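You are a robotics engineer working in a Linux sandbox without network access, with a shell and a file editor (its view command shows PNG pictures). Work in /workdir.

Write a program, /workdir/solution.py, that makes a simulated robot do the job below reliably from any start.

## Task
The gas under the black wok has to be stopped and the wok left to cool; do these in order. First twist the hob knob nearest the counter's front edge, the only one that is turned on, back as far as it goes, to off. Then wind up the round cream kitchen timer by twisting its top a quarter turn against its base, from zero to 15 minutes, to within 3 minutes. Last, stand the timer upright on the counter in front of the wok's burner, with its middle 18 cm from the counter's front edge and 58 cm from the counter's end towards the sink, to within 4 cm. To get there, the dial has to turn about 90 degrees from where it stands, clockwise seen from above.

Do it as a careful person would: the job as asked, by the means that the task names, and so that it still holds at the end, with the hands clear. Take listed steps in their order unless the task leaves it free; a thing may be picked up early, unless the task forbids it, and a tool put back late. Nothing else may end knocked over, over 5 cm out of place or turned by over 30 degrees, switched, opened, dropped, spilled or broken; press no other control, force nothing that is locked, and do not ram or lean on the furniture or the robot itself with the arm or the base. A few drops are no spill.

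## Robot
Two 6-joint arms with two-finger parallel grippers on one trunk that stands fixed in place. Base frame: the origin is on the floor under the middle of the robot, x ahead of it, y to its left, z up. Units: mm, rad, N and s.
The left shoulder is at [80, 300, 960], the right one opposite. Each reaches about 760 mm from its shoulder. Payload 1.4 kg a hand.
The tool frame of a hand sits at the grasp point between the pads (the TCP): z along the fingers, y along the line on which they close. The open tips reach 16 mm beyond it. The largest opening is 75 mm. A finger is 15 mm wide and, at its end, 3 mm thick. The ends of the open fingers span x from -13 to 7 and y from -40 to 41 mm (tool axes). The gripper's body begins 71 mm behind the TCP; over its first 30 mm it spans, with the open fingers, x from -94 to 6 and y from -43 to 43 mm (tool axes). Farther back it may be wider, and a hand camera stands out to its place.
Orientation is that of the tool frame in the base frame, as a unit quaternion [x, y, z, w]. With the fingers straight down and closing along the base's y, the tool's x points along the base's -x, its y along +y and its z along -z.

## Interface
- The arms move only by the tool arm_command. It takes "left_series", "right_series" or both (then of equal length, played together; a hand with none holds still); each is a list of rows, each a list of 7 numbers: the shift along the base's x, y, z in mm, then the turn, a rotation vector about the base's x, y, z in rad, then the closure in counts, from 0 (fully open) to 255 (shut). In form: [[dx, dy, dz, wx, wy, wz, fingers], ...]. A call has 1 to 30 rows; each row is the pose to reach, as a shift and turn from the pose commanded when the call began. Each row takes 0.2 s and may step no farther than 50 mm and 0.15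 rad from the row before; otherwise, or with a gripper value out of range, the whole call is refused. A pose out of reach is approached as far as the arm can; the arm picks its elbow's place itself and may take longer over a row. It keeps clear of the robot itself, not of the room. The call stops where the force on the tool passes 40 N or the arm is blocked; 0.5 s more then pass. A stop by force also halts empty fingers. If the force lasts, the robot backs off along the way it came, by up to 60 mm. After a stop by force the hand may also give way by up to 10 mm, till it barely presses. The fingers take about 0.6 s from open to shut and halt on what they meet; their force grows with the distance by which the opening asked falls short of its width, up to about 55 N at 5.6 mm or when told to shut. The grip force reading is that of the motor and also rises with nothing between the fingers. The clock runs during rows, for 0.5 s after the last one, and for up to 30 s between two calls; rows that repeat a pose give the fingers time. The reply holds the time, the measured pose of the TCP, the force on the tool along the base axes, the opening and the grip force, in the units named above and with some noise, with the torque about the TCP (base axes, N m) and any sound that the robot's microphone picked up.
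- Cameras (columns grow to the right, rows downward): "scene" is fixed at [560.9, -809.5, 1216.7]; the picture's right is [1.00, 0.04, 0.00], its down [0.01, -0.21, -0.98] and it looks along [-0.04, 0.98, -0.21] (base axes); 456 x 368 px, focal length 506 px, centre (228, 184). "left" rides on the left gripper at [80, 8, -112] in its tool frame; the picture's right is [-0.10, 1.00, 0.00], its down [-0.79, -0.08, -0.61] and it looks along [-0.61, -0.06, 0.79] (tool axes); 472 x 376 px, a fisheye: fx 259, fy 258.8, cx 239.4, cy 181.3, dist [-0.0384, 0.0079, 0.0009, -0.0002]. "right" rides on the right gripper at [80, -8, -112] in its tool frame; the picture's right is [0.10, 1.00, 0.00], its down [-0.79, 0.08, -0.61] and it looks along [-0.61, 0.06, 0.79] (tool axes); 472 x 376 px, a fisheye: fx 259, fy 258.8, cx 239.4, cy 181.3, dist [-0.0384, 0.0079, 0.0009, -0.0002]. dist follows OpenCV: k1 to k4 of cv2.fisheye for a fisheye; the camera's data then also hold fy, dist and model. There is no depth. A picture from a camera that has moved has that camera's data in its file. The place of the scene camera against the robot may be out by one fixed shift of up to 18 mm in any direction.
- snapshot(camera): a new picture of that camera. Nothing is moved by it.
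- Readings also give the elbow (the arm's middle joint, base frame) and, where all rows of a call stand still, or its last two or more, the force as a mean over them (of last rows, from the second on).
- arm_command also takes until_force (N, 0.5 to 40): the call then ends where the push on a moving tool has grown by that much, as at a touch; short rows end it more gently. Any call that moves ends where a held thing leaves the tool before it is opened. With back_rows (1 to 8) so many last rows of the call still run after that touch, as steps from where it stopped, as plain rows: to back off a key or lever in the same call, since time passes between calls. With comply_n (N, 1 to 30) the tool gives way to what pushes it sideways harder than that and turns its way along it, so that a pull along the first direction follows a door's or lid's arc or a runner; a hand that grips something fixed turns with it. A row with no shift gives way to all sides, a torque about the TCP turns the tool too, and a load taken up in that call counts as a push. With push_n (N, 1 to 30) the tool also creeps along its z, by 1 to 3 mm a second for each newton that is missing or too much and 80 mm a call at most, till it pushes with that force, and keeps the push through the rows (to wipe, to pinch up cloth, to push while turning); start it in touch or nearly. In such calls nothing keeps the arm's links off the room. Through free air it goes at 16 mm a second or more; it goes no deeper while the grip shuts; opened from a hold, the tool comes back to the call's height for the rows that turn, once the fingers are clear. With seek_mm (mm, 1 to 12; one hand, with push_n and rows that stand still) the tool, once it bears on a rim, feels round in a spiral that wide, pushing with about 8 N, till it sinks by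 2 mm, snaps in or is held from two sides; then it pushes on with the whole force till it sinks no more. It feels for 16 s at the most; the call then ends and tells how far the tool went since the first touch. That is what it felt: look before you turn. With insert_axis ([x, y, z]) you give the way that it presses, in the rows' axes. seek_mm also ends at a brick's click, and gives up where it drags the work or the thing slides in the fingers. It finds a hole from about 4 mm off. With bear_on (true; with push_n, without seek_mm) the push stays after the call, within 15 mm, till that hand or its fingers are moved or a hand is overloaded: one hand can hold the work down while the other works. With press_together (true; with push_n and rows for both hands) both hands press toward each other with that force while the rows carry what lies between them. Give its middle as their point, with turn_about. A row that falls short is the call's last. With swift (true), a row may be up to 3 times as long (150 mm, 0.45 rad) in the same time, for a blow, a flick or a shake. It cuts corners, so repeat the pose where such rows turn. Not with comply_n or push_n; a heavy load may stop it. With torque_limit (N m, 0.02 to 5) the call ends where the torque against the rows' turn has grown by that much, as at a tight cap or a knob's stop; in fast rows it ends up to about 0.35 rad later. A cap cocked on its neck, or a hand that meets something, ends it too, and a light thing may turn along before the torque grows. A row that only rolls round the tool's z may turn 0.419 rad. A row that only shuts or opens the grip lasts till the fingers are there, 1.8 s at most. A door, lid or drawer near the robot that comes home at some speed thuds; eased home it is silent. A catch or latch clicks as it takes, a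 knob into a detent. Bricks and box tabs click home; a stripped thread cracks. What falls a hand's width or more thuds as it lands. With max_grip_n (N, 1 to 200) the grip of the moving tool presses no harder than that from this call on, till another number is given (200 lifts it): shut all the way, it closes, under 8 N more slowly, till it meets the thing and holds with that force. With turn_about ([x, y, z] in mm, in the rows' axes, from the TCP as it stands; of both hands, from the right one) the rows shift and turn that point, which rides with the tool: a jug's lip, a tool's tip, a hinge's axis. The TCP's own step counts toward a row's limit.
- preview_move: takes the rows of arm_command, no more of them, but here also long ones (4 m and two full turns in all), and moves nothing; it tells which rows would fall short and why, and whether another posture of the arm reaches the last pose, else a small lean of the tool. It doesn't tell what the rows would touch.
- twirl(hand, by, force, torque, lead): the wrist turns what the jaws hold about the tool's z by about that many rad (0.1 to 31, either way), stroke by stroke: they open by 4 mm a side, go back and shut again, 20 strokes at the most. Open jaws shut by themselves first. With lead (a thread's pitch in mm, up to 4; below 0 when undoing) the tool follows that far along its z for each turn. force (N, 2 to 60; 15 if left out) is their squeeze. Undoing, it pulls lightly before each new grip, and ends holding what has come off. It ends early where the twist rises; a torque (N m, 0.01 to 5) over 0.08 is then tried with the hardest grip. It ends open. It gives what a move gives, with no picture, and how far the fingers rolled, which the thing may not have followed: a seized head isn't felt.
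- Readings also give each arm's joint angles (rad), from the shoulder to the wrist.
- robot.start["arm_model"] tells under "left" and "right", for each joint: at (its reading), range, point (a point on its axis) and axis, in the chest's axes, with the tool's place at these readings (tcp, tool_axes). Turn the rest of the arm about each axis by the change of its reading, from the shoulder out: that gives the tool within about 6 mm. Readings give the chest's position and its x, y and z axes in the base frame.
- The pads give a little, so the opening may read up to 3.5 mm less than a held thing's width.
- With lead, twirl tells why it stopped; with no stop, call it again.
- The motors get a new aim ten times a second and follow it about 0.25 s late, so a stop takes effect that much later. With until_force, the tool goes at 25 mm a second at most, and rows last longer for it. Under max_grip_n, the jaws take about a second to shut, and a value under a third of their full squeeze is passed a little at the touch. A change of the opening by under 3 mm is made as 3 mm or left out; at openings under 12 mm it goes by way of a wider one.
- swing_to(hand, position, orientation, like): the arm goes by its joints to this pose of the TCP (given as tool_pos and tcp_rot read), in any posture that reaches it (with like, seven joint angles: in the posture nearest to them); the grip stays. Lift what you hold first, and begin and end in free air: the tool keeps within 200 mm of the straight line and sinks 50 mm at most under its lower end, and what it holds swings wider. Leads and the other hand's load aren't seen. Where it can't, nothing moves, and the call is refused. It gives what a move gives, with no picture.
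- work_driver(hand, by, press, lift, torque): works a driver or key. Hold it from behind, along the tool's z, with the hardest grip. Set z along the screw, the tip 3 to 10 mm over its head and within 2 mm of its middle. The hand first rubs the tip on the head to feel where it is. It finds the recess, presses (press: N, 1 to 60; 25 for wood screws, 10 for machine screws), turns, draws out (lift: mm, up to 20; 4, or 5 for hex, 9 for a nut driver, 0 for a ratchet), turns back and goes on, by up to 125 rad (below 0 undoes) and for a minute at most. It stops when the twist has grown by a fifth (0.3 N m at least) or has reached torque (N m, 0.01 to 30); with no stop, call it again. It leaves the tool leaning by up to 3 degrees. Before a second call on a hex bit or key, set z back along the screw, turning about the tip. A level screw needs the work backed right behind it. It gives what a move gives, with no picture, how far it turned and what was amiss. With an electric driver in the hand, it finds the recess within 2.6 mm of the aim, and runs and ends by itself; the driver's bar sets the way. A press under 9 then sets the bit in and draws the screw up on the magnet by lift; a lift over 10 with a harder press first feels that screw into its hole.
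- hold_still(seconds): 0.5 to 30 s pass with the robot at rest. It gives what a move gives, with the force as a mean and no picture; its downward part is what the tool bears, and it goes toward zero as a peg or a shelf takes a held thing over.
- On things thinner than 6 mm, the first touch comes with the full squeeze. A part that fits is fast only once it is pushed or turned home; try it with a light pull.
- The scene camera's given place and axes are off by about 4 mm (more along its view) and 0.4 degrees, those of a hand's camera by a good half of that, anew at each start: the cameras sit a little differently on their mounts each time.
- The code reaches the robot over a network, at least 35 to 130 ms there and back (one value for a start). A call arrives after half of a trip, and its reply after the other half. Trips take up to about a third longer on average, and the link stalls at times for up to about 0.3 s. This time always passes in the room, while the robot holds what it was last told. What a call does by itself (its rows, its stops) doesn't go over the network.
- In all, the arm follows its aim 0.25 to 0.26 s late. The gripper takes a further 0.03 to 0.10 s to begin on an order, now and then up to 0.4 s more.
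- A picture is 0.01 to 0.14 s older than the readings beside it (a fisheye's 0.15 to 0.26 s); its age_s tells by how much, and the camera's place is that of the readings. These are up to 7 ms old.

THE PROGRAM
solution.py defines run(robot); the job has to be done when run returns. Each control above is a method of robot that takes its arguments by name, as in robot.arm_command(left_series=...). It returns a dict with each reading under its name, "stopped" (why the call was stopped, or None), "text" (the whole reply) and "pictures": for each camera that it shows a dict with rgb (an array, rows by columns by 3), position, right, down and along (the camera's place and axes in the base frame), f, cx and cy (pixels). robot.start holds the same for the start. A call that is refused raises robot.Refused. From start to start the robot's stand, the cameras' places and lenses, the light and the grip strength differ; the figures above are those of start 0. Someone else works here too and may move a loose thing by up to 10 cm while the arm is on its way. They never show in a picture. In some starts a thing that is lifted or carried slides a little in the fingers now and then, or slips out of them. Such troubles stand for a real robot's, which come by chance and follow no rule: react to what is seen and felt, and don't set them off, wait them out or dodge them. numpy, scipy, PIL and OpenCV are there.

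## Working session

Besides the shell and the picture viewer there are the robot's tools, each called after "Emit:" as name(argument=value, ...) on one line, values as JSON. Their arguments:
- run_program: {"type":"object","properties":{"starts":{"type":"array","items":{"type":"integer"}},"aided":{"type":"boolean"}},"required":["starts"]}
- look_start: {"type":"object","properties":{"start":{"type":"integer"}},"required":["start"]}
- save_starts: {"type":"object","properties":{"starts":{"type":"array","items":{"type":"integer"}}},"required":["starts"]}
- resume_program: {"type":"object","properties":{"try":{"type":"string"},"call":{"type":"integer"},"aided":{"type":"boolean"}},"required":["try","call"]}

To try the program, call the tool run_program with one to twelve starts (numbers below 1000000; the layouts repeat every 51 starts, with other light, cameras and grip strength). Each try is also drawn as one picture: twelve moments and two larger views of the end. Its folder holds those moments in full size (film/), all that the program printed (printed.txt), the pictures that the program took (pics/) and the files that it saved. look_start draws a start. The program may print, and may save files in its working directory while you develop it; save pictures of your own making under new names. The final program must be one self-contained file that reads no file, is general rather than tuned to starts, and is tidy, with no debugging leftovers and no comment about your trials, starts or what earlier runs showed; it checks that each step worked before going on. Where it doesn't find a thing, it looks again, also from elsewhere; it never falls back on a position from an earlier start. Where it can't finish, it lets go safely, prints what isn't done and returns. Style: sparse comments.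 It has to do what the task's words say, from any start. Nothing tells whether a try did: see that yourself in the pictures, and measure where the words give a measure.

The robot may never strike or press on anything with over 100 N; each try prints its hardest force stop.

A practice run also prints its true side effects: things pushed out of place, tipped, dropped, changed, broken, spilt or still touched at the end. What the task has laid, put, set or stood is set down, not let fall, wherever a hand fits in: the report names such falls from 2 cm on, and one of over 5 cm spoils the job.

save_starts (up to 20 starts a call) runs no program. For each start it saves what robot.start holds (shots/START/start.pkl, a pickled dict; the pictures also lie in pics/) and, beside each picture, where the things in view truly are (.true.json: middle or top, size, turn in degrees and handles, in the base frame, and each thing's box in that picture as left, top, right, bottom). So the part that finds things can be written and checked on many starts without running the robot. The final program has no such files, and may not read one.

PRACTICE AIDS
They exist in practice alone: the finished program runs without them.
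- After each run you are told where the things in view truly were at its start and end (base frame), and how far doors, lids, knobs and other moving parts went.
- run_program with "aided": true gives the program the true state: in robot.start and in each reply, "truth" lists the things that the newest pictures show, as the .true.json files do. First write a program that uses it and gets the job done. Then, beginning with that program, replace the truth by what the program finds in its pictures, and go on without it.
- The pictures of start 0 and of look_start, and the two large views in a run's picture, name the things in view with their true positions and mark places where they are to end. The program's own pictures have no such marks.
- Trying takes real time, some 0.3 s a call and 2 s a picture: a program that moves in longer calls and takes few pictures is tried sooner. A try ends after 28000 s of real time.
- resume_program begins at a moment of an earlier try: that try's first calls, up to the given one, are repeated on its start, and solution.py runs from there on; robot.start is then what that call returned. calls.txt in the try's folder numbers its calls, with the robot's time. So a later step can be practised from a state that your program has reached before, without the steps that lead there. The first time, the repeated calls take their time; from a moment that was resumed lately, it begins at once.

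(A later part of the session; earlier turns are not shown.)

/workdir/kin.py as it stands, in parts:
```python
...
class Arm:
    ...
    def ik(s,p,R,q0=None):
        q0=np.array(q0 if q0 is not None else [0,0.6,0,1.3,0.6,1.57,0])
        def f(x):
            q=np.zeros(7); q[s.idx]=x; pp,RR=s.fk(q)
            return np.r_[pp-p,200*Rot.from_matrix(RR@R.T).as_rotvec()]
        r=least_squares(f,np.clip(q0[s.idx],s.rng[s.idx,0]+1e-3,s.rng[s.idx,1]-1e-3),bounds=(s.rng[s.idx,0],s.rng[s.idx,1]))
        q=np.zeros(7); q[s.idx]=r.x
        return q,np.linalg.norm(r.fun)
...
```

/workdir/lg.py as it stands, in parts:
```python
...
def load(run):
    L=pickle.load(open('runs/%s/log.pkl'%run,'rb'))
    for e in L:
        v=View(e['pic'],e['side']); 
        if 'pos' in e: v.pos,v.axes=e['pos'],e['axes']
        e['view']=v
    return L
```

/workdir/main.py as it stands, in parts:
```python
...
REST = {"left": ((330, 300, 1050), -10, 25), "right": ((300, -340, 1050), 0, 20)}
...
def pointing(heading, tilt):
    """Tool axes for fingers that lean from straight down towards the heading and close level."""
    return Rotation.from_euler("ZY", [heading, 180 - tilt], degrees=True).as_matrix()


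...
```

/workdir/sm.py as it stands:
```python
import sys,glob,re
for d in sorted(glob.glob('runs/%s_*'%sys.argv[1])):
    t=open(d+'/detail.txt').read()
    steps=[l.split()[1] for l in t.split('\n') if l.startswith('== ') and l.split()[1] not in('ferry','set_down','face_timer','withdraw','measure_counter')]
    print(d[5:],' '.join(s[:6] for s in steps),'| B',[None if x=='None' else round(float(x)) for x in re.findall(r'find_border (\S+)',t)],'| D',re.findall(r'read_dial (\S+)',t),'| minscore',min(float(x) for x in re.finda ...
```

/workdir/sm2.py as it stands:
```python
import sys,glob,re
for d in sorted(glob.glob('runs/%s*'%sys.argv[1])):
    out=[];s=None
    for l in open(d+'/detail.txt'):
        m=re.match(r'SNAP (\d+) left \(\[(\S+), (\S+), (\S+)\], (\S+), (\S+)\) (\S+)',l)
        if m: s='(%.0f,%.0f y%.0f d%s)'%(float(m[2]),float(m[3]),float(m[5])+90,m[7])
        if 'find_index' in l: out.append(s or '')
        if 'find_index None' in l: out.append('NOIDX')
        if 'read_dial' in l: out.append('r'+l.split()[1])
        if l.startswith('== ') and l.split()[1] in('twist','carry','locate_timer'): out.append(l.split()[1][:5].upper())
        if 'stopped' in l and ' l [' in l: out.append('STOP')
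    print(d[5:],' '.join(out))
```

Emit:
run_program(starts=[110,111,112,113,114,115,116,117,118,119,120,121], aided=true)

```text
start 110: the program ran to its end; ended at 183 s after 129 calls; force stops 0; side effects: none; picture: runs/021_start110/film.png
truly, at the start (base frame, mm): hob front left knob middle [655.0, -205.0, 925.0], turned to 90.0 degrees (shut 0.0, open 160.0); dial middle [490.0, 0.0, 953.0], turned to 0.0 degrees (shut 0.0, open 355.0); kitchen timer middle [490.0, 0.0, 922.0], turned -90.0 degrees; counter before the hob top [430.0, 130.0, 905.0], turned -90.0 degrees; trivet middle [425.0, -170.0, 914.0], turned -90.0 degrees; tongs middle [736.0, -290.0, 920.0], turned 0.0 degrees; dish cloth middle [790.0, -450.0, 913.0], its own corners [[713.0, -526.0, 915.0], [720.0, -527.0, 918.0], [719.0, -522.0, 919.0], [716.0, -519.0, 920.0]], 27% lying open; store cupboard drawer middle [552.0, 628.0, 779.0], slid to -0.0 (shut 0.0, open 475.0); right pan cupboard door middle [354.0, -165.0, 511.0], turned to 0.0 degrees (shut 0.0, open 108.0)
truly, at the end (base frame, mm): hob front left knob middle [655.0, -205.0, 925.0], turned to 0.4 degrees (shut 0.0, open 160.0); dial middle [487.0, 231.0, 953.0], turned to 86.5 degrees (shut 0.0, open 355.0); kitchen timer middle [487.0, 231.0, 922.0], turned -98.0 degrees; counter before the hob top [430.0, 130.0, 905.0], turned -90.0 degrees; trivet middle [425.0, -170.0, 914.0], turned -90.0 degrees; wok middle [675.0, 145.0, 1020.0], turned -122.0 degrees
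truly, parts that move: hob front left knob turns from 0 (shut) to 160 (open) degrees: 90 at the start, 0 to 90.1 on the way, 0.4 at the end; dial turns from 0 (shut) to 355 (open) degrees: 0 at the start, 0 to 89.5 on the way, 86.5 at the end; store cupboard drawer slides from 0 (shut) to 475 (open) mm: -0 at the start, -0 to -0 on the way, -0 at the end; right pan cupboard door turns from 0 (shut) to 108 (open) degrees: 0 at the start, 0 to 0 on the way, 0 at the end; hob back left knob turns from 0 (shut) to 160 (open) degrees: 0 at the start, 0 to 0 on the way, 0 at the end; kitchen scale tare button slides from 0 (shut) to 2 (open) mm: -0 at the start, -0 to -0 on the way, -0 at the end; hob back right knob turns from 0 (shut) to 160 (open) degrees: 0 at the start, 0 to 0 on the way, 0 at the end; hob front right knob turns from 0 (shut) to 160 (open) degrees: 0 at the start, 0 to 0 on the way, 0 at the end
Gas off; the timer stands in its place and shows 14.6 minutes.

start 111: the program ran to its end; ended at 227 s after 155 calls; force stops 0; side effects: none; picture: runs/021_start111/film.png
truly, at the start (base frame, mm): hob front left knob middle [705.0, -205.0, 925.0], turned to 90.0 degrees (shut 0.0, open 160.0); dial middle [540.0, 0.0, 953.0], turned to 0.0 degrees (shut 0.0, open 355.0); kitchen timer middle [540.0, 0.0, 922.0], turned -90.0 degrees; counter before the hob top [480.0, 130.0, 905.0], turned -90.0 degrees; trivet middle [475.0, -170.0, 914.0], turned -90.0 degrees; right pan cupboard door middle [404.0, -165.0, 511.0], turned to 0.0 degrees (shut 0.0, open 108.0); left pan cupboard door middle [404.0, 163.0, 511.0], turned to 0.0 degrees (shut 0.0, open 108.0)
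truly, at the end (base frame, mm): hob front left knob middle [705.0, -205.0, 925.0], turned to 0.1 degrees (shut 0.0, open 160.0); dial middle [539.0, 221.0, 953.0], turned to 91.7 degrees (shut 0.0, open 355.0); kitchen timer middle [539.0, 221.0, 922.0], turned -107.0 degrees; counter before the hob top [480.0, 130.0, 905.0], turned -90.0 degrees; trivet middle [475.0, -170.0, 914.0], turned -90.0 degrees; wok middle [725.0, 145.0, 1020.0], turned -122.0 degrees
truly, parts that move: hob front left knob turns from 0 (shut) to 160 (open) degrees: 90 at the start, 0 to 90 on the way, 0.1 at the end; dial turns from 0 (shut) to 355 (open) degrees: 0 at the start, 0 to 95.4 on the way, 91.7 at the end; right pan cupboard door turns from 0 (shut) to 108 (open) degrees: 0 at the start, 0 to 0 on the way, 0 at the end; left pan cupboard door turns from 0 (shut) to 108 (open) degrees: 0 at the start, 0 to 0 on the way, 0 at the end; hob back left knob turns from 0 (shut) to 160 (open) degrees: 0 at the start, 0 to 0 on the way, 0 at the end; hob back right knob turns from 0 (shut) to 160 (open) degrees: 0 at the start, 0 to 0 on the way, 0 at the end; hob front right knob turns from 0 (shut) to 160 (open) degrees: 0 at the start, 0 to 0 on the way, 0 at the end; store cupboard drawer slides from 0 (shut) to 475 (open) mm: -0 at the start, -0 to -0 on the way, -0 at the end
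Gas off; the timer stands in its place and shows 15.5 minutes.

start 112: the program ran to its end; ended at 204 s after 137 calls; force stops 0; side effects: none; picture: runs/021_start112/film.png
truly, at the start (base frame, mm): hob front left knob middle [655.0, -255.0, 925.0], turned to 90.0 degrees (shut 0.0, open 160.0); dial middle [490.0, -50.0, 953.0], turned to 0.0 degrees (shut 0.0, open 355.0); kitchen timer middle [490.0, -50.0, 922.0], turned -90.0 degrees; counter before the hob top [430.0, 80.0, 905.0], turned -90.0 degrees; trivet middle [425.0, -220.0, 914.0], turned -90.0 degrees; wok middle [675.0, 95.0, 1020.0], turned -122.0 degrees
truly, at the end (base frame, mm): hob front left knob middle [655.0, -255.0, 925.0], turned to -0.0 degrees (shut 0.0, open 160.0); dial middle [492.0, 177.0, 953.0], turned to 82.9 degrees (shut 0.0, open 355.0); kitchen timer middle [492.0, 177.0, 922.0], turned -99.0 degrees; counter before the hob top [430.0, 80.0, 905.0], turned -90.0 degrees; trivet middle [425.0, -220.0, 914.0], turned -90.0 degrees; wok middle [675.0, 95.0, 1020.0], turned -122.0 degrees; store cupboard drawer middle [552.0, 578.0, 779.0], slid to -0.0 (shut 0.0, open 475.0); tongs middle [736.0, -340.0, 920.0], turned 0.0 degrees
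truly, parts that move: hob front left knob turns from 0 (shut) to 160 (open) degrees: 90 at the start, 0 to 90.4 on the way, -0 at the end; dial turns from 0 (shut) to 355 (open) degrees: 0 at the start, 0 to 87.3 on the way, 82.9 at the end; store cupboard drawer slides from 0 (shut) to 475 (open) mm: -0 at the start, -0 to -0 on the way, -0 at the end; hob back left knob turns from 0 (shut) to 160 (open) degrees: 0 at the start, 0 to 0 on the way, 0 at the end; hob back right knob turns from 0 (shut) to 160 (open) degrees: 0 at the start, 0 to 0 on the way, 0 at the end; hob front right knob turns from 0 (shut) to 160 (open) degrees: 0 at the start, 0 to 0 on the way, 0 at the end; left pan cupboard door turns from 0 (shut) to 108 (open) degrees: 0 at the start, 0 to 0 on the way, 0 at the end
Gas off; the timer stands in its place and shows 14.1 minutes.

start 113: the program ran to its end; ended at 190 s after 134 calls; force stops 0; side effects: none; picture: runs/021_start113/film.png
truly, at the start (base frame, mm): hob front left knob middle [655.0, -205.0, 925.0], turned to 90.0 degrees (shut 0.0, open 160.0); dial middle [490.0, 0.0, 953.0], turned to 0.0 degrees (shut 0.0, open 355.0); kitchen timer middle [490.0, 0.0, 922.0], turned -90.0 degrees; counter before the hob top [430.0, 130.0, 905.0], turned -90.0 degrees; trivet middle [425.0, -170.0, 914.0], turned -90.0 degrees; tongs middle [736.0, -290.0, 920.0], turned 0.0 degrees; dish cloth middle [790.0, -450.0, 913.0], its own corners [[713.0, -526.0, 915.0], [720.0, -527.0, 918.0], [719.0, -522.0, 919.0], [716.0, -519.0, 920.0]], 27% lying open; store cupboard drawer middle [552.0, 628.0, 779.0], slid to -0.0 (shut 0.0, open 475.0); hob back left knob middle [775.0, -205.0, 925.0], turned to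 0.0 degrees (shut 0.0, open 160.0); right pan cupboard door middle [354.0, -165.0, 511.0], turned to 0.0 degrees (shut 0.0, open 108.0)
truly, at the end (base frame, mm): hob front left knob middle [655.0, -205.0, 925.0], turned to 0.1 degrees (shut 0.0, open 160.0); dial middle [487.0, 224.0, 953.0], turned to 95.1 degrees (shut 0.0, open 355.0); kitchen timer middle [487.0, 224.0, 922.0], turned -83.0 degrees; counter before the hob top [430.0, 130.0, 905.0], turned -90.0 degrees; trivet middle [425.0, -170.0, 914.0], turned -90.0 degrees; wok middle [675.0, 145.0, 1020.0], turned -122.0 degrees
truly, parts that move: hob front left knob turns from 0 (shut) to 160 (open) degrees: 90 at the start, 0 to 90 on the way, 0.1 at the end; dial turns from 0 (shut) to 355 (open) degrees: 0 at the start, 0 to 97.8 on the way, 95.1 at the end; store cupboard drawer slides from 0 (shut) to 475 (open) mm: -0 at the start, -0 to -0 on the way, -0 at the end; hob back left knob turns from 0 (shut) to 160 (open) degrees: 0 at the start, 0 to 0 on the way, 0 at the end; right pan cupboard door turns from 0 (shut) to 108 (open) degrees: 0 at the start, 0 to 0 on the way, 0 at the end; hob back right knob turns from 0 (shut) to 160 (open) degrees: 0 at the start, 0 to 0 on the way, 0 at the end; hob front right knob turns from 0 (shut) to 160 (open) degrees: 0 at the start, 0 to 0 on the way, 0 at the end; left pan cupboard door turns from 0 (shut) to 108 (open) degrees: 0 at the start, 0 to 0 on the way, 0 at the end
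Gas off; the timer stands in its place and shows 16.1 minutes.

start 114: the program ran to its end; ended at 187 s after 126 calls; force stops 0; side effects: none; picture: runs/021_start114/film.png
truly, at the start (base frame, mm): hob front left knob middle [705.0, -205.0, 925.0], turned to 90.0 degrees (shut 0.0, open 160.0); dial middle [540.0, 0.0, 953.0], turned to 0.0 degrees (shut 0.0, open 355.0); kitchen timer middle [540.0, 0.0, 922.0], turned -90.0 degrees; counter before the hob top [480.0, 130.0, 905.0], turned -90.0 degrees; trivet middle [475.0, -170.0, 914.0], turned -90.0 degrees; right pan cupboard door middle [404.0, -165.0, 511.0], turned to 0.0 degrees (shut 0.0, open 108.0); left pan cupboard door middle [404.0, 163.0, 511.0], turned to 0.0 degrees (shut 0.0, open 108.0)
truly, at the end (base frame, mm): hob front left knob middle [705.0, -205.0, 925.0], turned to 0.1 degrees (shut 0.0, open 160.0); dial middle [543.0, 229.0, 953.0], turned to 91.3 degrees (shut 0.0, open 355.0); kitchen timer middle [543.0, 229.0, 922.0], turned -94.0 degrees; counter before the hob top [480.0, 130.0, 905.0], turned -90.0 degrees; trivet middle [475.0, -170.0, 914.0], turned -90.0 degrees; wok middle [725.0, 145.0, 1020.0], turned -122.0 degrees
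truly, parts that move: hob front left knob turns from 0 (shut) to 160 (open) degrees: 90 at the start, 0 to 90.1 on the way, 0.1 at the end; dial turns from 0 (shut) to 355 (open) degrees: 0 at the start, 0 to 93.8 on the way, 91.3 at the end; right pan cupboard door turns from 0 (shut) to 108 (open) degrees: 0 at the start, 0 to 0 on the way, 0 at the end; left pan cupboard door turns from 0 (shut) to 108 (open) degrees: 0 at the start, 0 to 0 on the way, 0 at the end; hob back left knob turns from 0 (shut) to 160 (open) degrees: 0 at the start, 0 to 0 on the way, 0 at the end; hob back right knob turns from 0 (shut) to 160 (open) degrees: 0 at the start, 0 to 0 on the way, 0 at the end; hob front right knob turns from 0 (shut) to 160 (open) degrees: 0 at the start, 0 to 0 on the way, 0 at the end; store cupboard drawer slides from 0 (shut) to 475 (open) mm: -0 at the start, -0 to -0 on the way, -0 at the end
Gas off; the timer stands in its place and shows 15.4 minutes.

start 115: the program ran to its end; ended at 197 s after 137 calls; force stops 0; side effects: none; picture: runs/021_start115/film.png
truly, at the start (base frame, mm): hob front left knob middle [655.0, -255.0, 925.0], turned to 90.0 degrees (shut 0.0, open 160.0); dial middle [490.0, -50.0, 953.0], turned to 0.0 degrees (shut 0.0, open 355.0); kitchen timer middle [490.0, -50.0, 922.0], turned -90.0 degrees; counter before the hob top [430.0, 80.0, 905.0], turned -90.0 degrees; trivet middle [425.0, -220.0, 914.0], turned -90.0 degrees; wok middle [675.0, 95.0, 1020.0], turned -122.0 degrees
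truly, at the end (base frame, mm): hob front left knob middle [655.0, -255.0, 925.0], turned to 0.2 degrees (shut 0.0, open 160.0); dial middle [497.0, 178.0, 953.0], turned to 94.5 degrees (shut 0.0, open 355.0); kitchen timer middle [497.0, 178.0, 922.0], turned -92.0 degrees; counter before the hob top [430.0, 80.0, 905.0], turned -90.0 degrees; trivet middle [425.0, -220.0, 914.0], turned -90.0 degrees; wok middle [675.0, 95.0, 1020.0], turned -122.0 degrees; tongs middle [736.0, -340.0, 920.0], turned 0.0 degrees
truly, parts that move: hob front left knob turns from 0 (shut) to 160 (open) degrees: 90 at the start, 0 to 90 on the way, 0.2 at the end; dial turns from 0 (shut) to 355 (open) degrees: 0 at the start, 0 to 97.6 on the way, 94.5 at the end; store cupboard drawer slides from 0 (shut) to 475 (open) mm: -0 at the start, -0 to -0 on the way, -0 at the end; hob back left knob turns from 0 (shut) to 160 (open) degrees: 0 at the start, 0 to 0 on the way, 0 at the end; hob back right knob turns from 0 (shut) to 160 (open) degrees: 0 at the start, 0 to 0 on the way, 0 at the end; hob front right knob turns from 0 (shut) to 160 (open) degrees: 0 at the start, 0 to 0 on the way, 0 at the end; left pan cupboard door turns from 0 (shut) to 108 (open) degrees: 0 at the start, 0 to 0 on the way, 0 at the end
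Gas off; the timer stands in its place and shows 16.0 minutes.

start 116: the program ran to its end; ended at 103 s after 66 calls; force stops 0; side effects: none; picture: runs/021_start116/film.png
truly, at the start (base frame, mm): hob front left knob middle [655.0, -205.0, 925.0], turned to 90.0 degrees (shut 0.0, open 160.0); dial middle [490.0, 0.0, 953.0], turned to 0.0 degrees (shut 0.0, open 355.0); kitchen timer middle [490.0, 0.0, 922.0], turned -90.0 degrees; counter before the hob top [430.0, 130.0, 905.0], turned -90.0 degrees; trivet middle [425.0, -170.0, 914.0], turned -90.0 degrees; tongs middle [736.0, -290.0, 920.0], turned 0.0 degrees; dish cloth middle [790.0, -450.0, 913.0], its own corners [[713.0, -526.0, 915.0], [720.0, -527.0, 918.0], [719.0, -522.0, 919.0], [716.0, -519.0, 920.0]], 27% lying open; store cupboard drawer middle [552.0, 628.0, 779.0], slid to -0.0 (shut 0.0, open 475.0); right pan cupboard door middle [354.0, -165.0, 511.0], turned to 0.0 degrees (shut 0.0, open 108.0); hob back left knob middle [775.0, -205.0, 925.0], turned to 0.0 degrees (shut 0.0, open 160.0)
truly, at the end (base frame, mm): hob front left knob middle [655.0, -205.0, 925.0], turned to 0.0 degrees (shut 0.0, open 160.0); dial middle [490.0, 0.0, 953.0], turned to 0.0 degrees (shut 0.0, open 355.0); kitchen timer middle [490.0, 0.0, 922.0], turned -90.0 degrees; counter before the hob top [430.0, 130.0, 905.0], turned -90.0 degrees; trivet middle [425.0, -170.0, 914.0], turned -90.0 degrees; wok middle [675.0, 145.0, 1020.0], turned -122.0 degrees
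truly, parts that move: hob front left knob turns from 0 (shut) to 160 (open) degrees: 90 at the start, 0 to 90 on the way, 0 at the end; dial turns from 0 (shut) to 355 (open) degrees: 0 at the start, 0 to 0 on the way, 0 at the end; store cupboard drawer slides from 0 (shut) to 475 (open) mm: -0 at the start, -0 to -0 on the way, -0 at the end; right pan cupboard door turns from 0 (shut) to 108 (open) degrees: 0 at the start, 0 to 0 on the way, 0 at the end; hob back left knob turns from 0 (shut) to 160 (open) degrees: 0 at the start, 0 to 0 on the way, 0 at the end; hob back right knob turns from 0 (shut) to 160 (open) degrees: 0 at the start, 0 to 0 on the way, 0 at the end; hob front right knob turns from 0 (shut) to 160 (open) degrees: 0 at the start, 0 to 0 on the way, 0 at the end
Stopped: the left hand fell short of its aim. Not done: wind the timer, stand the timer in its place.

start 117: the program ran to its end; ended at 199 s after 137 calls; force stops 0; side effects: none; picture: runs/021_start117/film.png
truly, at the start (base frame, mm): hob front left knob middle [705.0, -205.0, 925.0], turned to 90.0 degrees (shut 0.0, open 160.0); dial middle [540.0, 0.0, 953.0], turned to 0.0 degrees (shut 0.0, open 355.0); kitchen timer middle [540.0, 0.0, 922.0], turned -90.0 degrees; counter before the hob top [480.0, 130.0, 905.0], turned -90.0 degrees; trivet middle [475.0, -170.0, 914.0], turned -90.0 degrees; right pan cupboard door middle [404.0, -165.0, 511.0], turned to 0.0 degrees (shut 0.0, open 108.0); left pan cupboard door middle [404.0, 163.0, 511.0], turned to 0.0 degrees (shut 0.0, open 108.0)
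truly, at the end (base frame, mm): hob front left knob middle [705.0, -205.0, 925.0], turned to 0.2 degrees (shut 0.0, open 160.0); dial middle [536.0, 233.0, 953.0], turned to 82.7 degrees (shut 0.0, open 355.0); kitchen timer middle [536.0, 233.0, 922.0], turned -101.0 degrees; counter before the hob top [480.0, 130.0, 905.0], turned -90.0 degrees; trivet middle [475.0, -170.0, 914.0], turned -90.0 degrees; wok middle [725.0, 145.0, 1020.0], turned -122.0 degrees
truly, parts that move: hob front left knob turns from 0 (shut) to 160 (open) degrees: 90 at the start, -0 to 90.9 on the way, 0.2 at the end; dial turns from 0 (shut) to 355 (open) degrees: 0 at the start, 0 to 86.8 on the way, 82.7 at the end; right pan cupboard door turns from 0 (shut) to 108 (open) degrees: 0 at the start, 0 to 0 on the way, 0 at the end; left pan cupboard door turns from 0 (shut) to 108 (open) degrees: 0 at the start, 0 to 0 on the way, 0 at the end; hob back left knob turns from 0 (shut) to 160 (open) degrees: 0 at the start, 0 to 0 on the way, 0 at the end; hob back right knob turns from 0 (shut) to 160 (open) degrees: 0 at the start, 0 to 0 on the way, 0 at the end; hob front right knob turns from 0 (shut) to 160 (open) degrees: 0 at the start, 0 to 0 on the way, 0 at the end; store cupboard drawer slides from 0 (shut) to 475 (open) mm: -0 at the start, -0 to -0 on the way, -0 at the end
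Gas off; the timer stands in its place and shows 14.0 minutes.

start 118: the program ran to its end; ended at 264 s after 176 calls; force stops 0; side effects: none; picture: runs/021_start118/film.png
truly, at the start (base frame, mm): hob front left knob middle [655.0, -255.0, 925.0], turned to 90.0 degrees (shut 0.0, open 160.0); dial middle [490.0, -50.0, 953.0], turned to 0.0 degrees (shut 0.0, open 355.0); kitchen timer middle [490.0, -50.0, 922.0], turned -90.0 degrees; counter before the hob top [430.0, 80.0, 905.0], turned -90.0 degrees; trivet middle [425.0, -220.0, 914.0], turned -90.0 degrees; wok middle [675.0, 95.0, 1020.0], turned -122.0 degrees; store cupboard drawer middle [552.0, 578.0, 779.0], slid to -0.0 (shut 0.0, open 475.0)
truly, at the end (base frame, mm): hob front left knob middle [655.0, -255.0, 925.0], turned to -0.0 degrees (shut 0.0, open 160.0); dial middle [504.0, 182.0, 953.0], turned to 90.4 degrees (shut 0.0, open 355.0); kitchen timer middle [504.0, 182.0, 922.0], turned -83.0 degrees; counter before the hob top [430.0, 80.0, 905.0], turned -90.0 degrees; trivet middle [425.0, -220.0, 914.0], turned -90.0 degrees; wok middle [675.0, 95.0, 1020.0], turned -122.0 degrees; store cupboard drawer middle [552.0, 578.0, 779.0], slid to -0.0 (shut 0.0, open 475.0)
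truly, parts that move: hob front left knob turns from 0 (shut) to 160 (open) degrees: 90 at the start, 0 to 90.7 on the way, -0 at the end; dial turns from 0 (shut) to 355 (open) degrees: 0 at the start, 0 to 104.3 on the way, 90.4 at the end; store cupboard drawer slides from 0 (shut) to 475 (open) mm: -0 at the start, -0 to -0 on the way, -0 at the end; hob back left knob turns from 0 (shut) to 160 (open) degrees: 0 at the start, 0 to 0 on the way, 0 at the end; hob back right knob turns from 0 (shut) to 160 (open) degrees: 0 at the start, 0 to 0 on the way, 0 at the end; hob front right knob turns from 0 (shut) to 160 (open) degrees: 0 at the start, 0 to 0 on the way, 0 at the end; left pan cupboard door turns from 0 (shut) to 108 (open) degrees: 0 at the start, 0 to 0 on the way, 0 at the end; kitchen scale tare button slides from 0 (shut) to 2 (open) mm: -0 at the start, -0 to -0 on the way, -0 at the end
Gas off; the timer stands in its place and shows 15.3 minutes.

start 119: the program ran to its end; ended at 192 s after 130 calls; force stops 0; side effects: none; picture: runs/021_start119/film.png
truly, at the start (base frame, mm): hob front left knob middle [655.0, -205.0, 925.0], turned to 90.0 degrees (shut 0.0, open 160.0); dial middle [490.0, 0.0, 953.0], turned to 0.0 degrees (shut 0.0, open 355.0); kitchen timer middle [490.0, 0.0, 922.0], turned -90.0 degrees; counter before the hob top [430.0, 130.0, 905.0], turned -90.0 degrees; trivet middle [425.0, -170.0, 914.0], turned -90.0 degrees; tongs middle [736.0, -290.0, 920.0], turned 0.0 degrees; dish cloth middle [790.0, -450.0, 913.0], its own corners [[713.0, -526.0, 915.0], [720.0, -527.0, 918.0], [719.0, -522.0, 919.0], [716.0, -519.0, 920.0]], 27% lying open; store cupboard drawer middle [552.0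, 628.0, 779.0], slid to -0.0 (shut 0.0, open 475.0); right pan cupboard door middle [354.0, -165.0, 511.0], turned to 0.0 degrees (shut 0.0, open 108.0)
truly, at the end (base frame, mm): hob front left knob middle [655.0, -205.0, 925.0], turned to 0.4 degrees (shut 0.0, open 160.0); dial middle [499.0, 224.0, 953.0], turned to 95.4 degrees (shut 0.0, open 355.0); kitchen timer middle [499.0, 224.0, 922.0], turned -90.0 degrees; counter before the hob top [430.0, 130.0, 905.0], turned -90.0 degrees; trivet middle [425.0, -170.0, 914.0], turned -90.0 degrees; wok middle [675.0, 145.0, 1020.0], turned -122.0 degrees
truly, parts that move: hob front left knob turns from 0 (shut) to 160 (open) degrees: 90 at the start, 0 to 90 on the way, 0.4 at the end; dial turns from 0 (shut) to 355 (open) degrees: 0 at the start, 0 to 98.3 on the way, 95.4 at the end; store cupboard drawer slides from 0 (shut) to 475 (open) mm: -0 at the start, -0 to -0 on the way, -0 at the end; right pan cupboard door turns from 0 (shut) to 108 (open) degrees: 0 at the start, 0 to 0 on the way, 0 at the end; hob back left knob turns from 0 (shut) to 160 (open) degrees: 0 at the start, 0 to 0 on the way, 0 at the end; hob back right knob turns from 0 (shut) to 160 (open) degrees: 0 at the start, 0 to 0 on the way, 0 at the end; hob front right knob turns from 0 (shut) to 160 (open) degrees: 0 at the start, 0 to 0 on the way, 0 at the end; left pan cupboard door turns from 0 (shut) to 108 (open) degrees: 0 at the start, 0 to 0 on the way, 0 at the end
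Gas off; the timer stands in its place and shows 16.1 minutes.

start 120: the program ran to its end; ended at 199 s after 130 calls; force stops 0; side effects: none; picture: runs/021_start120/film.png
truly, at the start (base frame, mm): hob front left knob middle [655.0, -255.0, 925.0], turned to 90.0 degrees (shut 0.0, open 160.0); dial middle [490.0, -50.0, 953.0], turned to 0.0 degrees (shut 0.0, open 355.0); kitchen timer middle [490.0, -50.0, 922.0], turned -90.0 degrees; counter before the hob top [430.0, 80.0, 905.0], turned -90.0 degrees; trivet middle [425.0, -220.0, 914.0], turned -90.0 degrees; wok middle [675.0, 95.0, 1020.0], turned -122.0 degrees
truly, at the end (base frame, mm): hob front left knob middle [655.0, -255.0, 925.0], turned to 0.3 degrees (shut 0.0, open 160.0); dial middle [493.0, 173.0, 953.0], turned to 90.9 degrees (shut 0.0, open 355.0); kitchen timer middle [493.0, 173.0, 922.0], turned -92.0 degrees; counter before the hob top [430.0, 80.0, 905.0], turned -90.0 degrees; trivet middle [425.0, -220.0, 914.0], turned -90.0 degrees; wok middle [675.0, 95.0, 1020.0], turned -122.0 degrees
truly, parts that move: hob front left knob turns from 0 (shut) to 160 (open) degrees: 90 at the start, 0 to 90 on the way, 0.3 at the end; dial turns from 0 (shut) to 355 (open) degrees: 0 at the start, 0 to 94.5 on the way, 90.9 at the end; store cupboard drawer slides from 0 (shut) to 475 (open) mm: -0 at the start, -0 to -0 on the way, -0 at the end; hob back left knob turns from 0 (shut) to 160 (open) degrees: 0 at the start, 0 to 0 on the way, 0 at the end; hob back right knob turns from 0 (shut) to 160 (open) degrees: 0 at the start, 0 to 0 on the way, 0 at the end; hob front right knob turns from 0 (shut) to 160 (open) degrees: 0 at the start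, 0 to 0 on the way, 0 at the end; left pan cupboard door turns from 0 (shut) to 108 (open) degrees: 0 at the start, 0 to 0 on the way, 0 at the end
Gas off; the timer stands in its place and shows 15.3 minutes.

start 121: the program ran to its end; ended at 187 s after 126 calls; force stops 0; side effects: none; picture: runs/021_start121/film.png
truly, at the start (base frame, mm): hob front left knob middle [655.0, -205.0, 925.0], turned to 90.0 degrees (shut 0.0, open 160.0); dial middle [490.0, 0.0, 953.0], turned to 0.0 degrees (shut 0.0, open 355.0); kitchen timer middle [490.0, 0.0, 922.0], turned -90.0 degrees; counter before the hob top [430.0, 130.0, 905.0], turned -90.0 degrees; trivet middle [425.0, -170.0, 914.0], turned -90.0 degrees; tongs middle [736.0, -290.0, 920.0], turned 0.0 degrees; dish cloth middle [790.0, -450.0, 913.0], its own corners [[713.0, -526.0, 915.0], [720.0, -527.0, 918.0], [719.0, -522.0, 919.0], [716.0, -519.0, 920.0]], 27% lying open; store cupboard drawer middle [552.0, 628.0, 779.0], slid to -0.0 (shut 0.0, open 475.0); hob back left knob middle [775.0, -205.0, 925.0], turned to 0.0 degrees (shut 0.0, open 160.0); right pan cupboard door middle [354.0, -165.0, 511.0], turned to 0.0 degrees (shut 0.0, open 108.0)
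truly, at the end (base frame, mm): hob front left knob middle [655.0, -205.0, 925.0], turned to 0.2 degrees (shut 0.0, open 160.0); dial middle [501.0, 227.0, 953.0], turned to 96.1 degrees (shut 0.0, open 355.0); kitchen timer middle [501.0, 227.0, 922.0], turned -89.0 degrees; counter before the hob top [430.0, 130.0, 905.0], turned -90.0 degrees; trivet middle [425.0, -170.0, 914.0], turned -90.0 degrees; wok middle [675.0, 145.0, 1020.0], turned -122.0 degrees
truly, parts that move: hob front left knob turns from 0 (shut) to 160 (open) degrees: 90 at the start, 0 to 90 on the way, 0.2 at the end; dial turns from 0 (shut) to 355 (open) degrees: 0 at the start, 0 to 98.7 on the way, 96.1 at the end; store cupboard drawer slides from 0 (shut) to 475 (open) mm: -0 at the start, -0 to -0 on the way, -0 at the end; hob back left knob turns from 0 (shut) to 160 (open) degrees: 0 at the start, 0 to 0 on the way, 0 at the end; right pan cupboard door turns from 0 (shut) to 108 (open) degrees: 0 at the start, 0 to 0 on the way, 0 at the end; hob back right knob turns from 0 (shut) to 160 (open) degrees: 0 at the start, 0 to 0 on the way, 0 at the end; hob front right knob turns from 0 (shut) to 160 (open) degrees: 0 at the start, 0 to 0 on the way, 0 at the end; left pan cupboard door turns from 0 (shut) to 108 (open) degrees: 0 at the start, 0 to 0 on the way, 0 at the end
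Gas off; the timer stands in its place and shows 16.2 minutes.
```

```bash
cd /workdir && python3 sm.py 021; python3 sm2.py 021; tail -n 30 runs/021_start116/detail.txt | cut -c1-260
```

```text
021_start110 view_k turn_k view_k locate carry twist carry | B [-351, -355, 308, 310] | D ['1.0', '1.5', '89.0', '87.5'] | minscore 1.06 OK 14.6 minutes. / 
021_start111 view_k turn_k view_k locate carry twist twist carry | B [-357, -354, 356, 359] | D ['0.5', '1.0', '82.0', '94.5', '93.0'] | minscore 1.18 OK 15.5 minutes. / 
021_start112 view_k turn_k view_k locate carry twist carry | B [-406, -408, 306, 318] | D ['2.5', '1.0', '87.0', '84.5'] | minscore 1.09 OK 14.1 minutes. / 
021_start113 view_k turn_k view_k locate carry twist carry | B [-355, -354, 306, 311] | D ['2.0', '0.5', '90.5', '96.5'] | minscore 1.03 OK 16.1 minutes. / 
021_start114 view_k turn_k view_k locate carry twist carry | B [-354, -349, 360, 364] | D ['0.0', '1.0', '93.5', '92.5'] | minscore 1.28 OK 15.4 minutes. / 
021_start115 view_k turn_k view_k locate carry twist carry | B [-406, -401, 320, 318] | D ['0.5', '0.5', '97.5', '96.0'] | minscore 1.19 OK 16.0 minutes. / 
021_start116 view_k turn_k view_k | B [-352, -350, 300, 317] | D [] | minscore 1.1 Stopped: the left hand fell short of its aim. Not done: wind the timer, stand the timer in its place. / 
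021_start117 view_k turn_k view_k locate carry twist carry | B [-349, -347, 362, 360] | D ['0.5', '1.0', '86.0', '84.0'] | minscore 1.18 OK 14.0 minutes. / 
021_start118 view_k turn_k view_k locate carry twist carry carry twist carry | B [-402, -394, 319, 323] | D ['2.0', '1.0', '96.5', '104.5', '103.5', '94.0', '92.0'] | minscore 1.29 OK 15.3 minutes. / 
021_start119 view_k turn_k view_k locate carry twist carry | B [-352, -354, 321, 308] | D ['1.0', '0.5', '98.0', '96.5'] | minscore 1.02 OK 16.1 minutes. / 
021_start120 view_k turn_k view_k locate carry twist carry | B [-404, -409, 322, 318] | D ['2.0', '1.0', '94.5', '92.0'] | minscore 1.15 OK 15.3 minutes. / 
021_start121 view_k turn_k view_k locate carry twist carry | B [-356, -351, 317, 320] | D ['1.5', '0.5', '98.5', '97.0'] | minscore 1.14 OK 16.2 minutes. / 
021_start110 LOCAT (490,0 y0 d0.0) r1.0 CARRY (394,233 y0 d0.0) r1.5 TWIST (398,227 y-8 d88.4) r89.0 CARRY (487,231 y-8 d87.2) r87.5
021_start111 LOCAT (540,0 y0 d0.0) r0.5 CARRY (444,225 y0 d0.0) r1.0 TWIST (446,219 y-15 d81.1) r82.0 TWIST (449,217 y-17 d93.7) r94.5 CARRY (539,221 y-17 d92.5) r93.0
021_start112 LOCAT (490,-50 y0 d0.0) r2.5 CARRY (398,181 y0 d0.0) r1.0 TWIST (400,176 y-9 d85.8) r87.0 CARRY (492,177 y-9 d83.7) r84.5
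021_start113 LOCAT (490,0 y0 d0.0) r2.0 CARRY (394,228 y-1 d0.0) r0.5 TWIST (399,224 y-6 d90.1) r90.5 CARRY (487,224 y7 d95.8) r96.5
021_start114 LOCAT (540,0 y0 d0.0) r0.0 CARRY (452,227 y-3 d0.0) r1.0 TWIST (448,228 y-6 d92.6) r93.5 CARRY (543,229 y-4 d92.0) r92.5
021_start115 LOCAT (490,-50 y0 d0.0) r0.5 CARRY (403,183 y0 d0.0) r0.5 TWIST (406,185 y-1 d96.3) r97.5 CARRY (497,178 y-2 d95.2) r96.0
021_start116 
021_start117 LOCAT (540,0 y0 d0.0) r0.5 CARRY (444,236 y0 d0.0) r1.0 TWIST (447,233 y-11 d85.6) r86.0 CARRY (536,233 y-11 d83.5) r84.0
021_start118 LOCAT (490,-50 y0 d0.0) r2.0 CARRY (412,186 y2 d0.1) r1.0 TWIST (415,183 y1 d95.3) r96.5 CARRY (507,182 y7 d103.5) r104.5 CARRY (413,183 y8 d102.4) r103.5 TWIST (414,180 y7 d92.4) r94.0 CARRY (504,182 y7 d91.1) r92.0
021_start119 LOCAT (490,0 y0 d0.0) r1.0 CARRY (402,229 y0 d0.0) r0.5 TWIST (406,228 y0 d97.3) r98.0 CARRY (499,224 y0 d96.1) r96.5
021_start120 LOCAT (490,-50 y0 d0.0) r2.0 CARRY (402,176 y0 d0.0) r1.0 TWIST (403,175 y-2 d93.0) r94.5 CARRY (493,173 y-2 d91.6) r92.0
021_start121 LOCAT (490,0 y0 d0.0) r1.5 CARRY (406,228 y0 d0.0) r0.5 TWIST (409,228 y1 d97.7) r98.5 CARRY (501,227 y1 d96.7) r97.0
    search 1.92 [ 773.8 -204.8  913.6] | 1.89 [ 776.9 -204.5  913. ] | 1.84 [ 938.3 -199.9  898. ] | 1.84 [ 938.3 -199.9  898. ]
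    find_front_knob [ 657.7 -204.   911. ]
    flame_burns False
    knob_pointer 3
== measure_counter
  t86 r [-84.4 -47.9  61.4] [ 0.2 -1.5 -5.5] 0 -> [401.4, -276.4, 1123.6] F [1.6, 0.5, 1.6] w 74.4 
SNAP 8 right ([490.0, 0.0, 922.0], -90.0, 0) 0.0 0.0
    skew [ 1.5  0.5 -0.5]
    find_border -351.86954195084235
  t87 r [ 18.6  36.4 -13.6] [-0.3 -2.5 -8. ] 0 -> [416.0, -241.5, 1116.0] F [-1.6, -1.6, -0.2] w 74.4 
SNAP 9 right ([490.0, 0.0, 922.0], -90.0, 0) 0.0 0.0
    skew [ 1.   0.5 -0.5]
    find_border -350.3641288256001
  t90 r [-116.   -98.5  -66. ] [ 1.2 17.9  7.9] 0 -> [305.0, -340.7, 1047.9] F [3.0, 0.6, 1.5] w 74.4 
  t93 l [ 202.5 -280.5   28.5] [-15.7 -25.  -64. ] 0 -> [436.0, 181.5, 1063.1] F [-3.4, 1.7, -3.2] w 75.0 
SNAP 10 left ([490.0, 0.0, 922.0], -90.0, 0) 0.0 0.0
    skew [ 1.   2.5 -0.5]
    find_border 300.10528366086726
  t94 l [ 4.  58.5 16.9] [ -2.2  -0.7 -10.5] 0 -> [439.7, 218.7, 1071.6] F [-5.4, -1.3, -3.7] w 75.0  left hand out of reach, approached as far as the arm can: row 3 (row 3: joint 4 at its end (1 is at the shoulder); short by 21.0 mm and 0.07 rad)
  t95 l [ 0.3 21.3  8.4] [-0.8  0.4 -3.4] 0 -> [439.4, 220.3, 1070.8] F [-8.7, -0.6, -6.5] w 75.0  left hand out of reach, approached as far as the arm can: row 1 (row 1: joint 4 at its end (1 is at the shoulder); short by 20.0 mm and 0.052 rad)
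  t96 l [ 0.6 19.7  9.2] [-0.8  0.3 -2.8] 0 -> [440.1, 222.4, 1070.7] F [-0.3, -0.3, 0.3] w 75.0  left hand out of reach, approached as far as the arm can: row 1 (row 1: joint 4 at its end (1 is at the shoulder); short by 20.0 mm and 0.052 rad)
SNAP 11 left ([490.0, 0.0, 922.0], -90.0, 0) 0.0 0.0
    skew [ 0.5 -1.5 -0.5]
    find_border 316.81227841243174
  t97 l [29.9 57.6 19.3] [ 4.   2.4 12.5] 0 -> [441.1, 226.0, 1071.0] F [-3.4, -0.6, -1.2] w 75.0  left hand out of reach, approached as far as the arm can: row 1 (row 1: joint 4 at its end (1 is at the shoulder); short by 19.0 mm and 0.052 rad)
== withdraw
  t98 l [0 0 0] [0. 0. 0.] 0 -> [441.1, 226.0, 1071.1] F [-2.2, -0.6, -1.5] w 75.0 
  t101 l [-111.1   74.   -21.1] [ 2.6  4.1 61.7] 0 -> [331.8, 300.2, 1048.2] F [2.8, -0.4, 2.8] w 75.0 
  t102 r [0 0 0] [0. 0. 0.] 0 -> [304.5, -340.8, 1047.6] F [2.5, -0.4, 1.6] w 74.4 
  t103 r [-4.5  0.8  2.4] [0.4 0.4 0.9] 0 -> [298.1, -340.1, 1047.2] F [-0.3, 1.6, -2.6] w 74.4 
```

```bash
cd /workdir && cat kin.py; grep -l "out of reach" runs/0{18,19,20,21}*/detail.txt | wc -l; cat runs/0{19,21}*/detail.txt | grep "out of reach" | sed 's/.*-> \(\[[^]]*\]\).*(row [0-9]*: \(joint [0-9]\|[a-z ]*\).*/\1 \2/' | awk '{gsub(/[\[\],]/,""); printf "%d %d %d %s %s\n", $1/20+.5, $2/20+.5, $3/20+.5, $4,$5}' | sort | uniq -c
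```

```text
import numpy as np, pickle
from scipy.spatial.transform import Rotation as Rot
from scipy.optimize import least_squares
def rv(v): return Rot.from_rotvec(v).as_matrix()
DOWN=np.diag([-1.,1,-1])
def ori(az,tilt,roll=0):
    return rv([0,0,np.radians(az)])@rv([0,-np.radians(tilt),0])@DOWN@rv([0,0,np.radians(roll)])
class Arm:
    def __init__(s,start,h):
        m=start['arm_model'][h]; s.at=np.array(m['at']); s.rng=np.array(m['range']); s.pt=np.array(m['point'])+start['chest position']; s.ax=np.array(m['axis'])
        s.tcp=np.array(m['tcp'])+start['chest position']; s.R=np.array(m['tool_axes']).T
        s.idx=[0,1,3,4,5,6]
    def fk(s,q,pts=False):
        R=np.eye(3); t=np.zeros(3); P=[]
        for i in s.idx:
            P.append(R@s.pt[i]+t)
            Ri=rv(s.ax[i]/np.linalg.norm(s.ax[i])*(q[i]-s.at[i])); t=t+R@(s.pt[i]-Ri@s.pt[i]); R=R@Ri
        if pts: return P
        return R@s.tcp+t,R@s.R
    def ik(s,p,R,q0=None):
        q0=np.array(q0 if q0 is not None else [0,0.6,0,1.3,0.6,1.57,0])
        def f(x):
            q=np.zeros(7); q[s.idx]=x; pp,RR=s.fk(q)
            return np.r_[pp-p,200*Rot.from_matrix(RR@R.T).as_rotvec()]
        r=least_squares(f,np.clip(q0[s.idx],s.rng[s.idx,0]+1e-3,s.rng[s.idx,1]-1e-3),bounds=(s.rng[s.idx,0],s.rng[s.idx,1]))
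        q=np.zeros(7); q[s.idx]=r.x
        return q,np.linalg.norm(r.fun)
if __name__=='__main__':
    st=pickle.load(open('shots/0/start.pkl','rb'))
    A={h:Arm(st,h) for h in['left','right']}
    def table(h,p,azs,tilts):
        print(h,p,' az:',azs)
        for t in tilts:
            row=[]
            for az in azs:
                q,e=A[h].ik(np.array(p,float),ori(az,t))
                row.append('%5.2f'%q[3] if e<1 else '  -  ')
            print('%3d'%t,' '.join(row))
    table('right',[705,-205,932],range(-32,49,8),range(40,61,4))
    table('right',[655,-205,932],range(-40,57,8),range(30,55,4))
    table('left',[540,0,953],range(-72,9,8),range(25,56,5))
    table('left',[450,200,953],range(-90,91,15),range(0,31,10))
28
      6 19 -19 50 joint 4
     12 19 -19 51 joint 4
      2 19 -20 50 joint 4
      7 19 -20 51 joint 4
      6 22 11 53 joint 4
     61 22 11 54 joint 4
```

```bash
cd /workdir && cat > t28.py <<'E'
from kin import *
import main as M
st=pickle.load(open('shots/0/start.pkl','rb'))
A={h:Arm(st,h) for h in['left','right']}
print(A['left'].rng.round(2).tolist())
def chk(h,p,az,t):
    q,e=A[h].ik(np.array(p,float),M.pointing(az,t))
    a=A[h]; m=np.minimum(q-a.rng[:,0],a.rng[:,1]-q)[a.idx]
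    print(h,p,az,t,'err %.1f'%e,'margin',m.round(2))
for L in M.RIGHT_LOOKOUTS: chk('right',*L)
for L in M.EDGE_LOOKOUTS+M.LEFT_LOOKOUTS: chk('left',*L)
for h in M.REST: chk(h,*M.REST[h])
print()
for L in [((440,180,1060),-65,28),((440,200,1060),-65,25),((430,210,1060),-60,25),((420,140,1070),-70,30),((440,130,1080),-70,30),((460,160,1050),-60,25),((430,220,1050),-55,22)]: chk('left',*L)
E
python3 t28.py; grep -h "out of reach" runs/021*/detail.txt | grep " r \[" | head -3 | cut -c1-300; grep -B6 -m1 " r \[.*out of reach" runs/021_start112/detail.txt | cut -c1-250
```

```text
[[-2.58, 3.02], [-1.54, 2.06], [0.0, 0.0], [0.03, 3.05], [-1.54, 1.54], [0.03, 3.11], [-2.06, 2.06]]
right (400, -280, 1120) 0 35 err 0.0 margin [2.65 1.52 1.3  0.33 1.5  2.  ]
right (420, -240, 1110) -8 38 err 0.0 margin [2.79 1.57 1.32 0.41 1.31 1.76]
right (370, -310, 1130) 8 42 err 0.0 margin [2.49 1.32 1.49 0.43 1.38 1.89]
left (440, 180, 1060) -65 28 err 0.0 margin [2.79 1.69 1.04 0.15 1.16 1.21]
left (440, 240, 1080) -75 30 err 10.6 margin [2.63 1.7  0.98 0.   1.04 0.87]
left (470, 280, 1090) -60 25 err 17.5 margin [2.57 1.6  0.81 0.   1.16 1.07]
left (380, 190, 1130) -45 40 err 0.0 margin [2.8  1.5  1.3  0.31 1.18 1.6 ]
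left (330, 250, 1090) -10 38 err 0.0 margin [2.77 1.18 1.29 0.47 1.53 2.05]
left (350, 100, 1110) -25 42 err 0.0 margin [2.37 1.43 1.49 0.54 1.39 1.9 ]
left (330, 300, 1050) -10 25 err 0.0 margin [2.56 1.33 1.31 0.36 1.45 1.88]
right (300, -340, 1050) 0 20 err 0.0 margin [2.41 1.31 1.32 0.25 1.48 1.89]

left (440, 180, 1060) -65 28 err 0.0 margin [2.79 1.69 1.04 0.15 1.16 1.21]
left (440, 200, 1060) -65 25 err 0.0 margin [2.78 1.66 0.98 0.08 1.19 1.17]
left (430, 210, 1060) -60 25 err 0.0 margin [2.76 1.74 1.09 0.13 1.21 1.24]
left (420, 140, 1070) -70 30 err 0.0 margin [2.69 1.73 1.06 0.16 1.14 1.24]
left (440, 130, 1080) -70 30 err 0.0 margin [2.68 1.59 0.81 0.06 1.14 1.25]
left (460, 160, 1050) -60 25 err 0.0 margin [2.73 1.57 0.89 0.14 1.24 1.35]
left (430, 220, 1050) -55 22 err 0.0 margin [2.76 1.73 1.12 0.15 1.27 1.31]
  t3 r [  0.    0.  143.9] [ 0.2 -0.5 -0.5] 0 -> [375.6, -408.3, 1009.3] F [-2.4, 1.1, -3.4] w 75.0  right hand out of reach, approached as far as the arm can: row 6 (row 6: joint 4 at its end (1 is at the shoulder); short by 17.0 mm and 0.0 rad)
  t4 r [ 1.1  0.6 20.7] [ 0.1 -0.5 -0.2] 0 -> [375.9, -408.3, 1010.2] F [2.5, -0.1, 0.8] w 75.0  right hand out of reach, approached as far as the arm can: row 1 (row 1: joint 4 at its end (1 is at the shoulder); short by 20.0 mm and 0.0 rad)
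  t4 r [ 0.8  0.6 19.8] [ 0.2 -0.  -0.3] 0 -> [375.8, -408.3, 1010.5] F [2.2, 0.0, 0.9] w 75.0  right hand out of reach, approached as far as the arm can: row 1 (row 1: joint 4 at its end (1 is at the shoulder); short by 20.0 mm and 0.0 rad)
```

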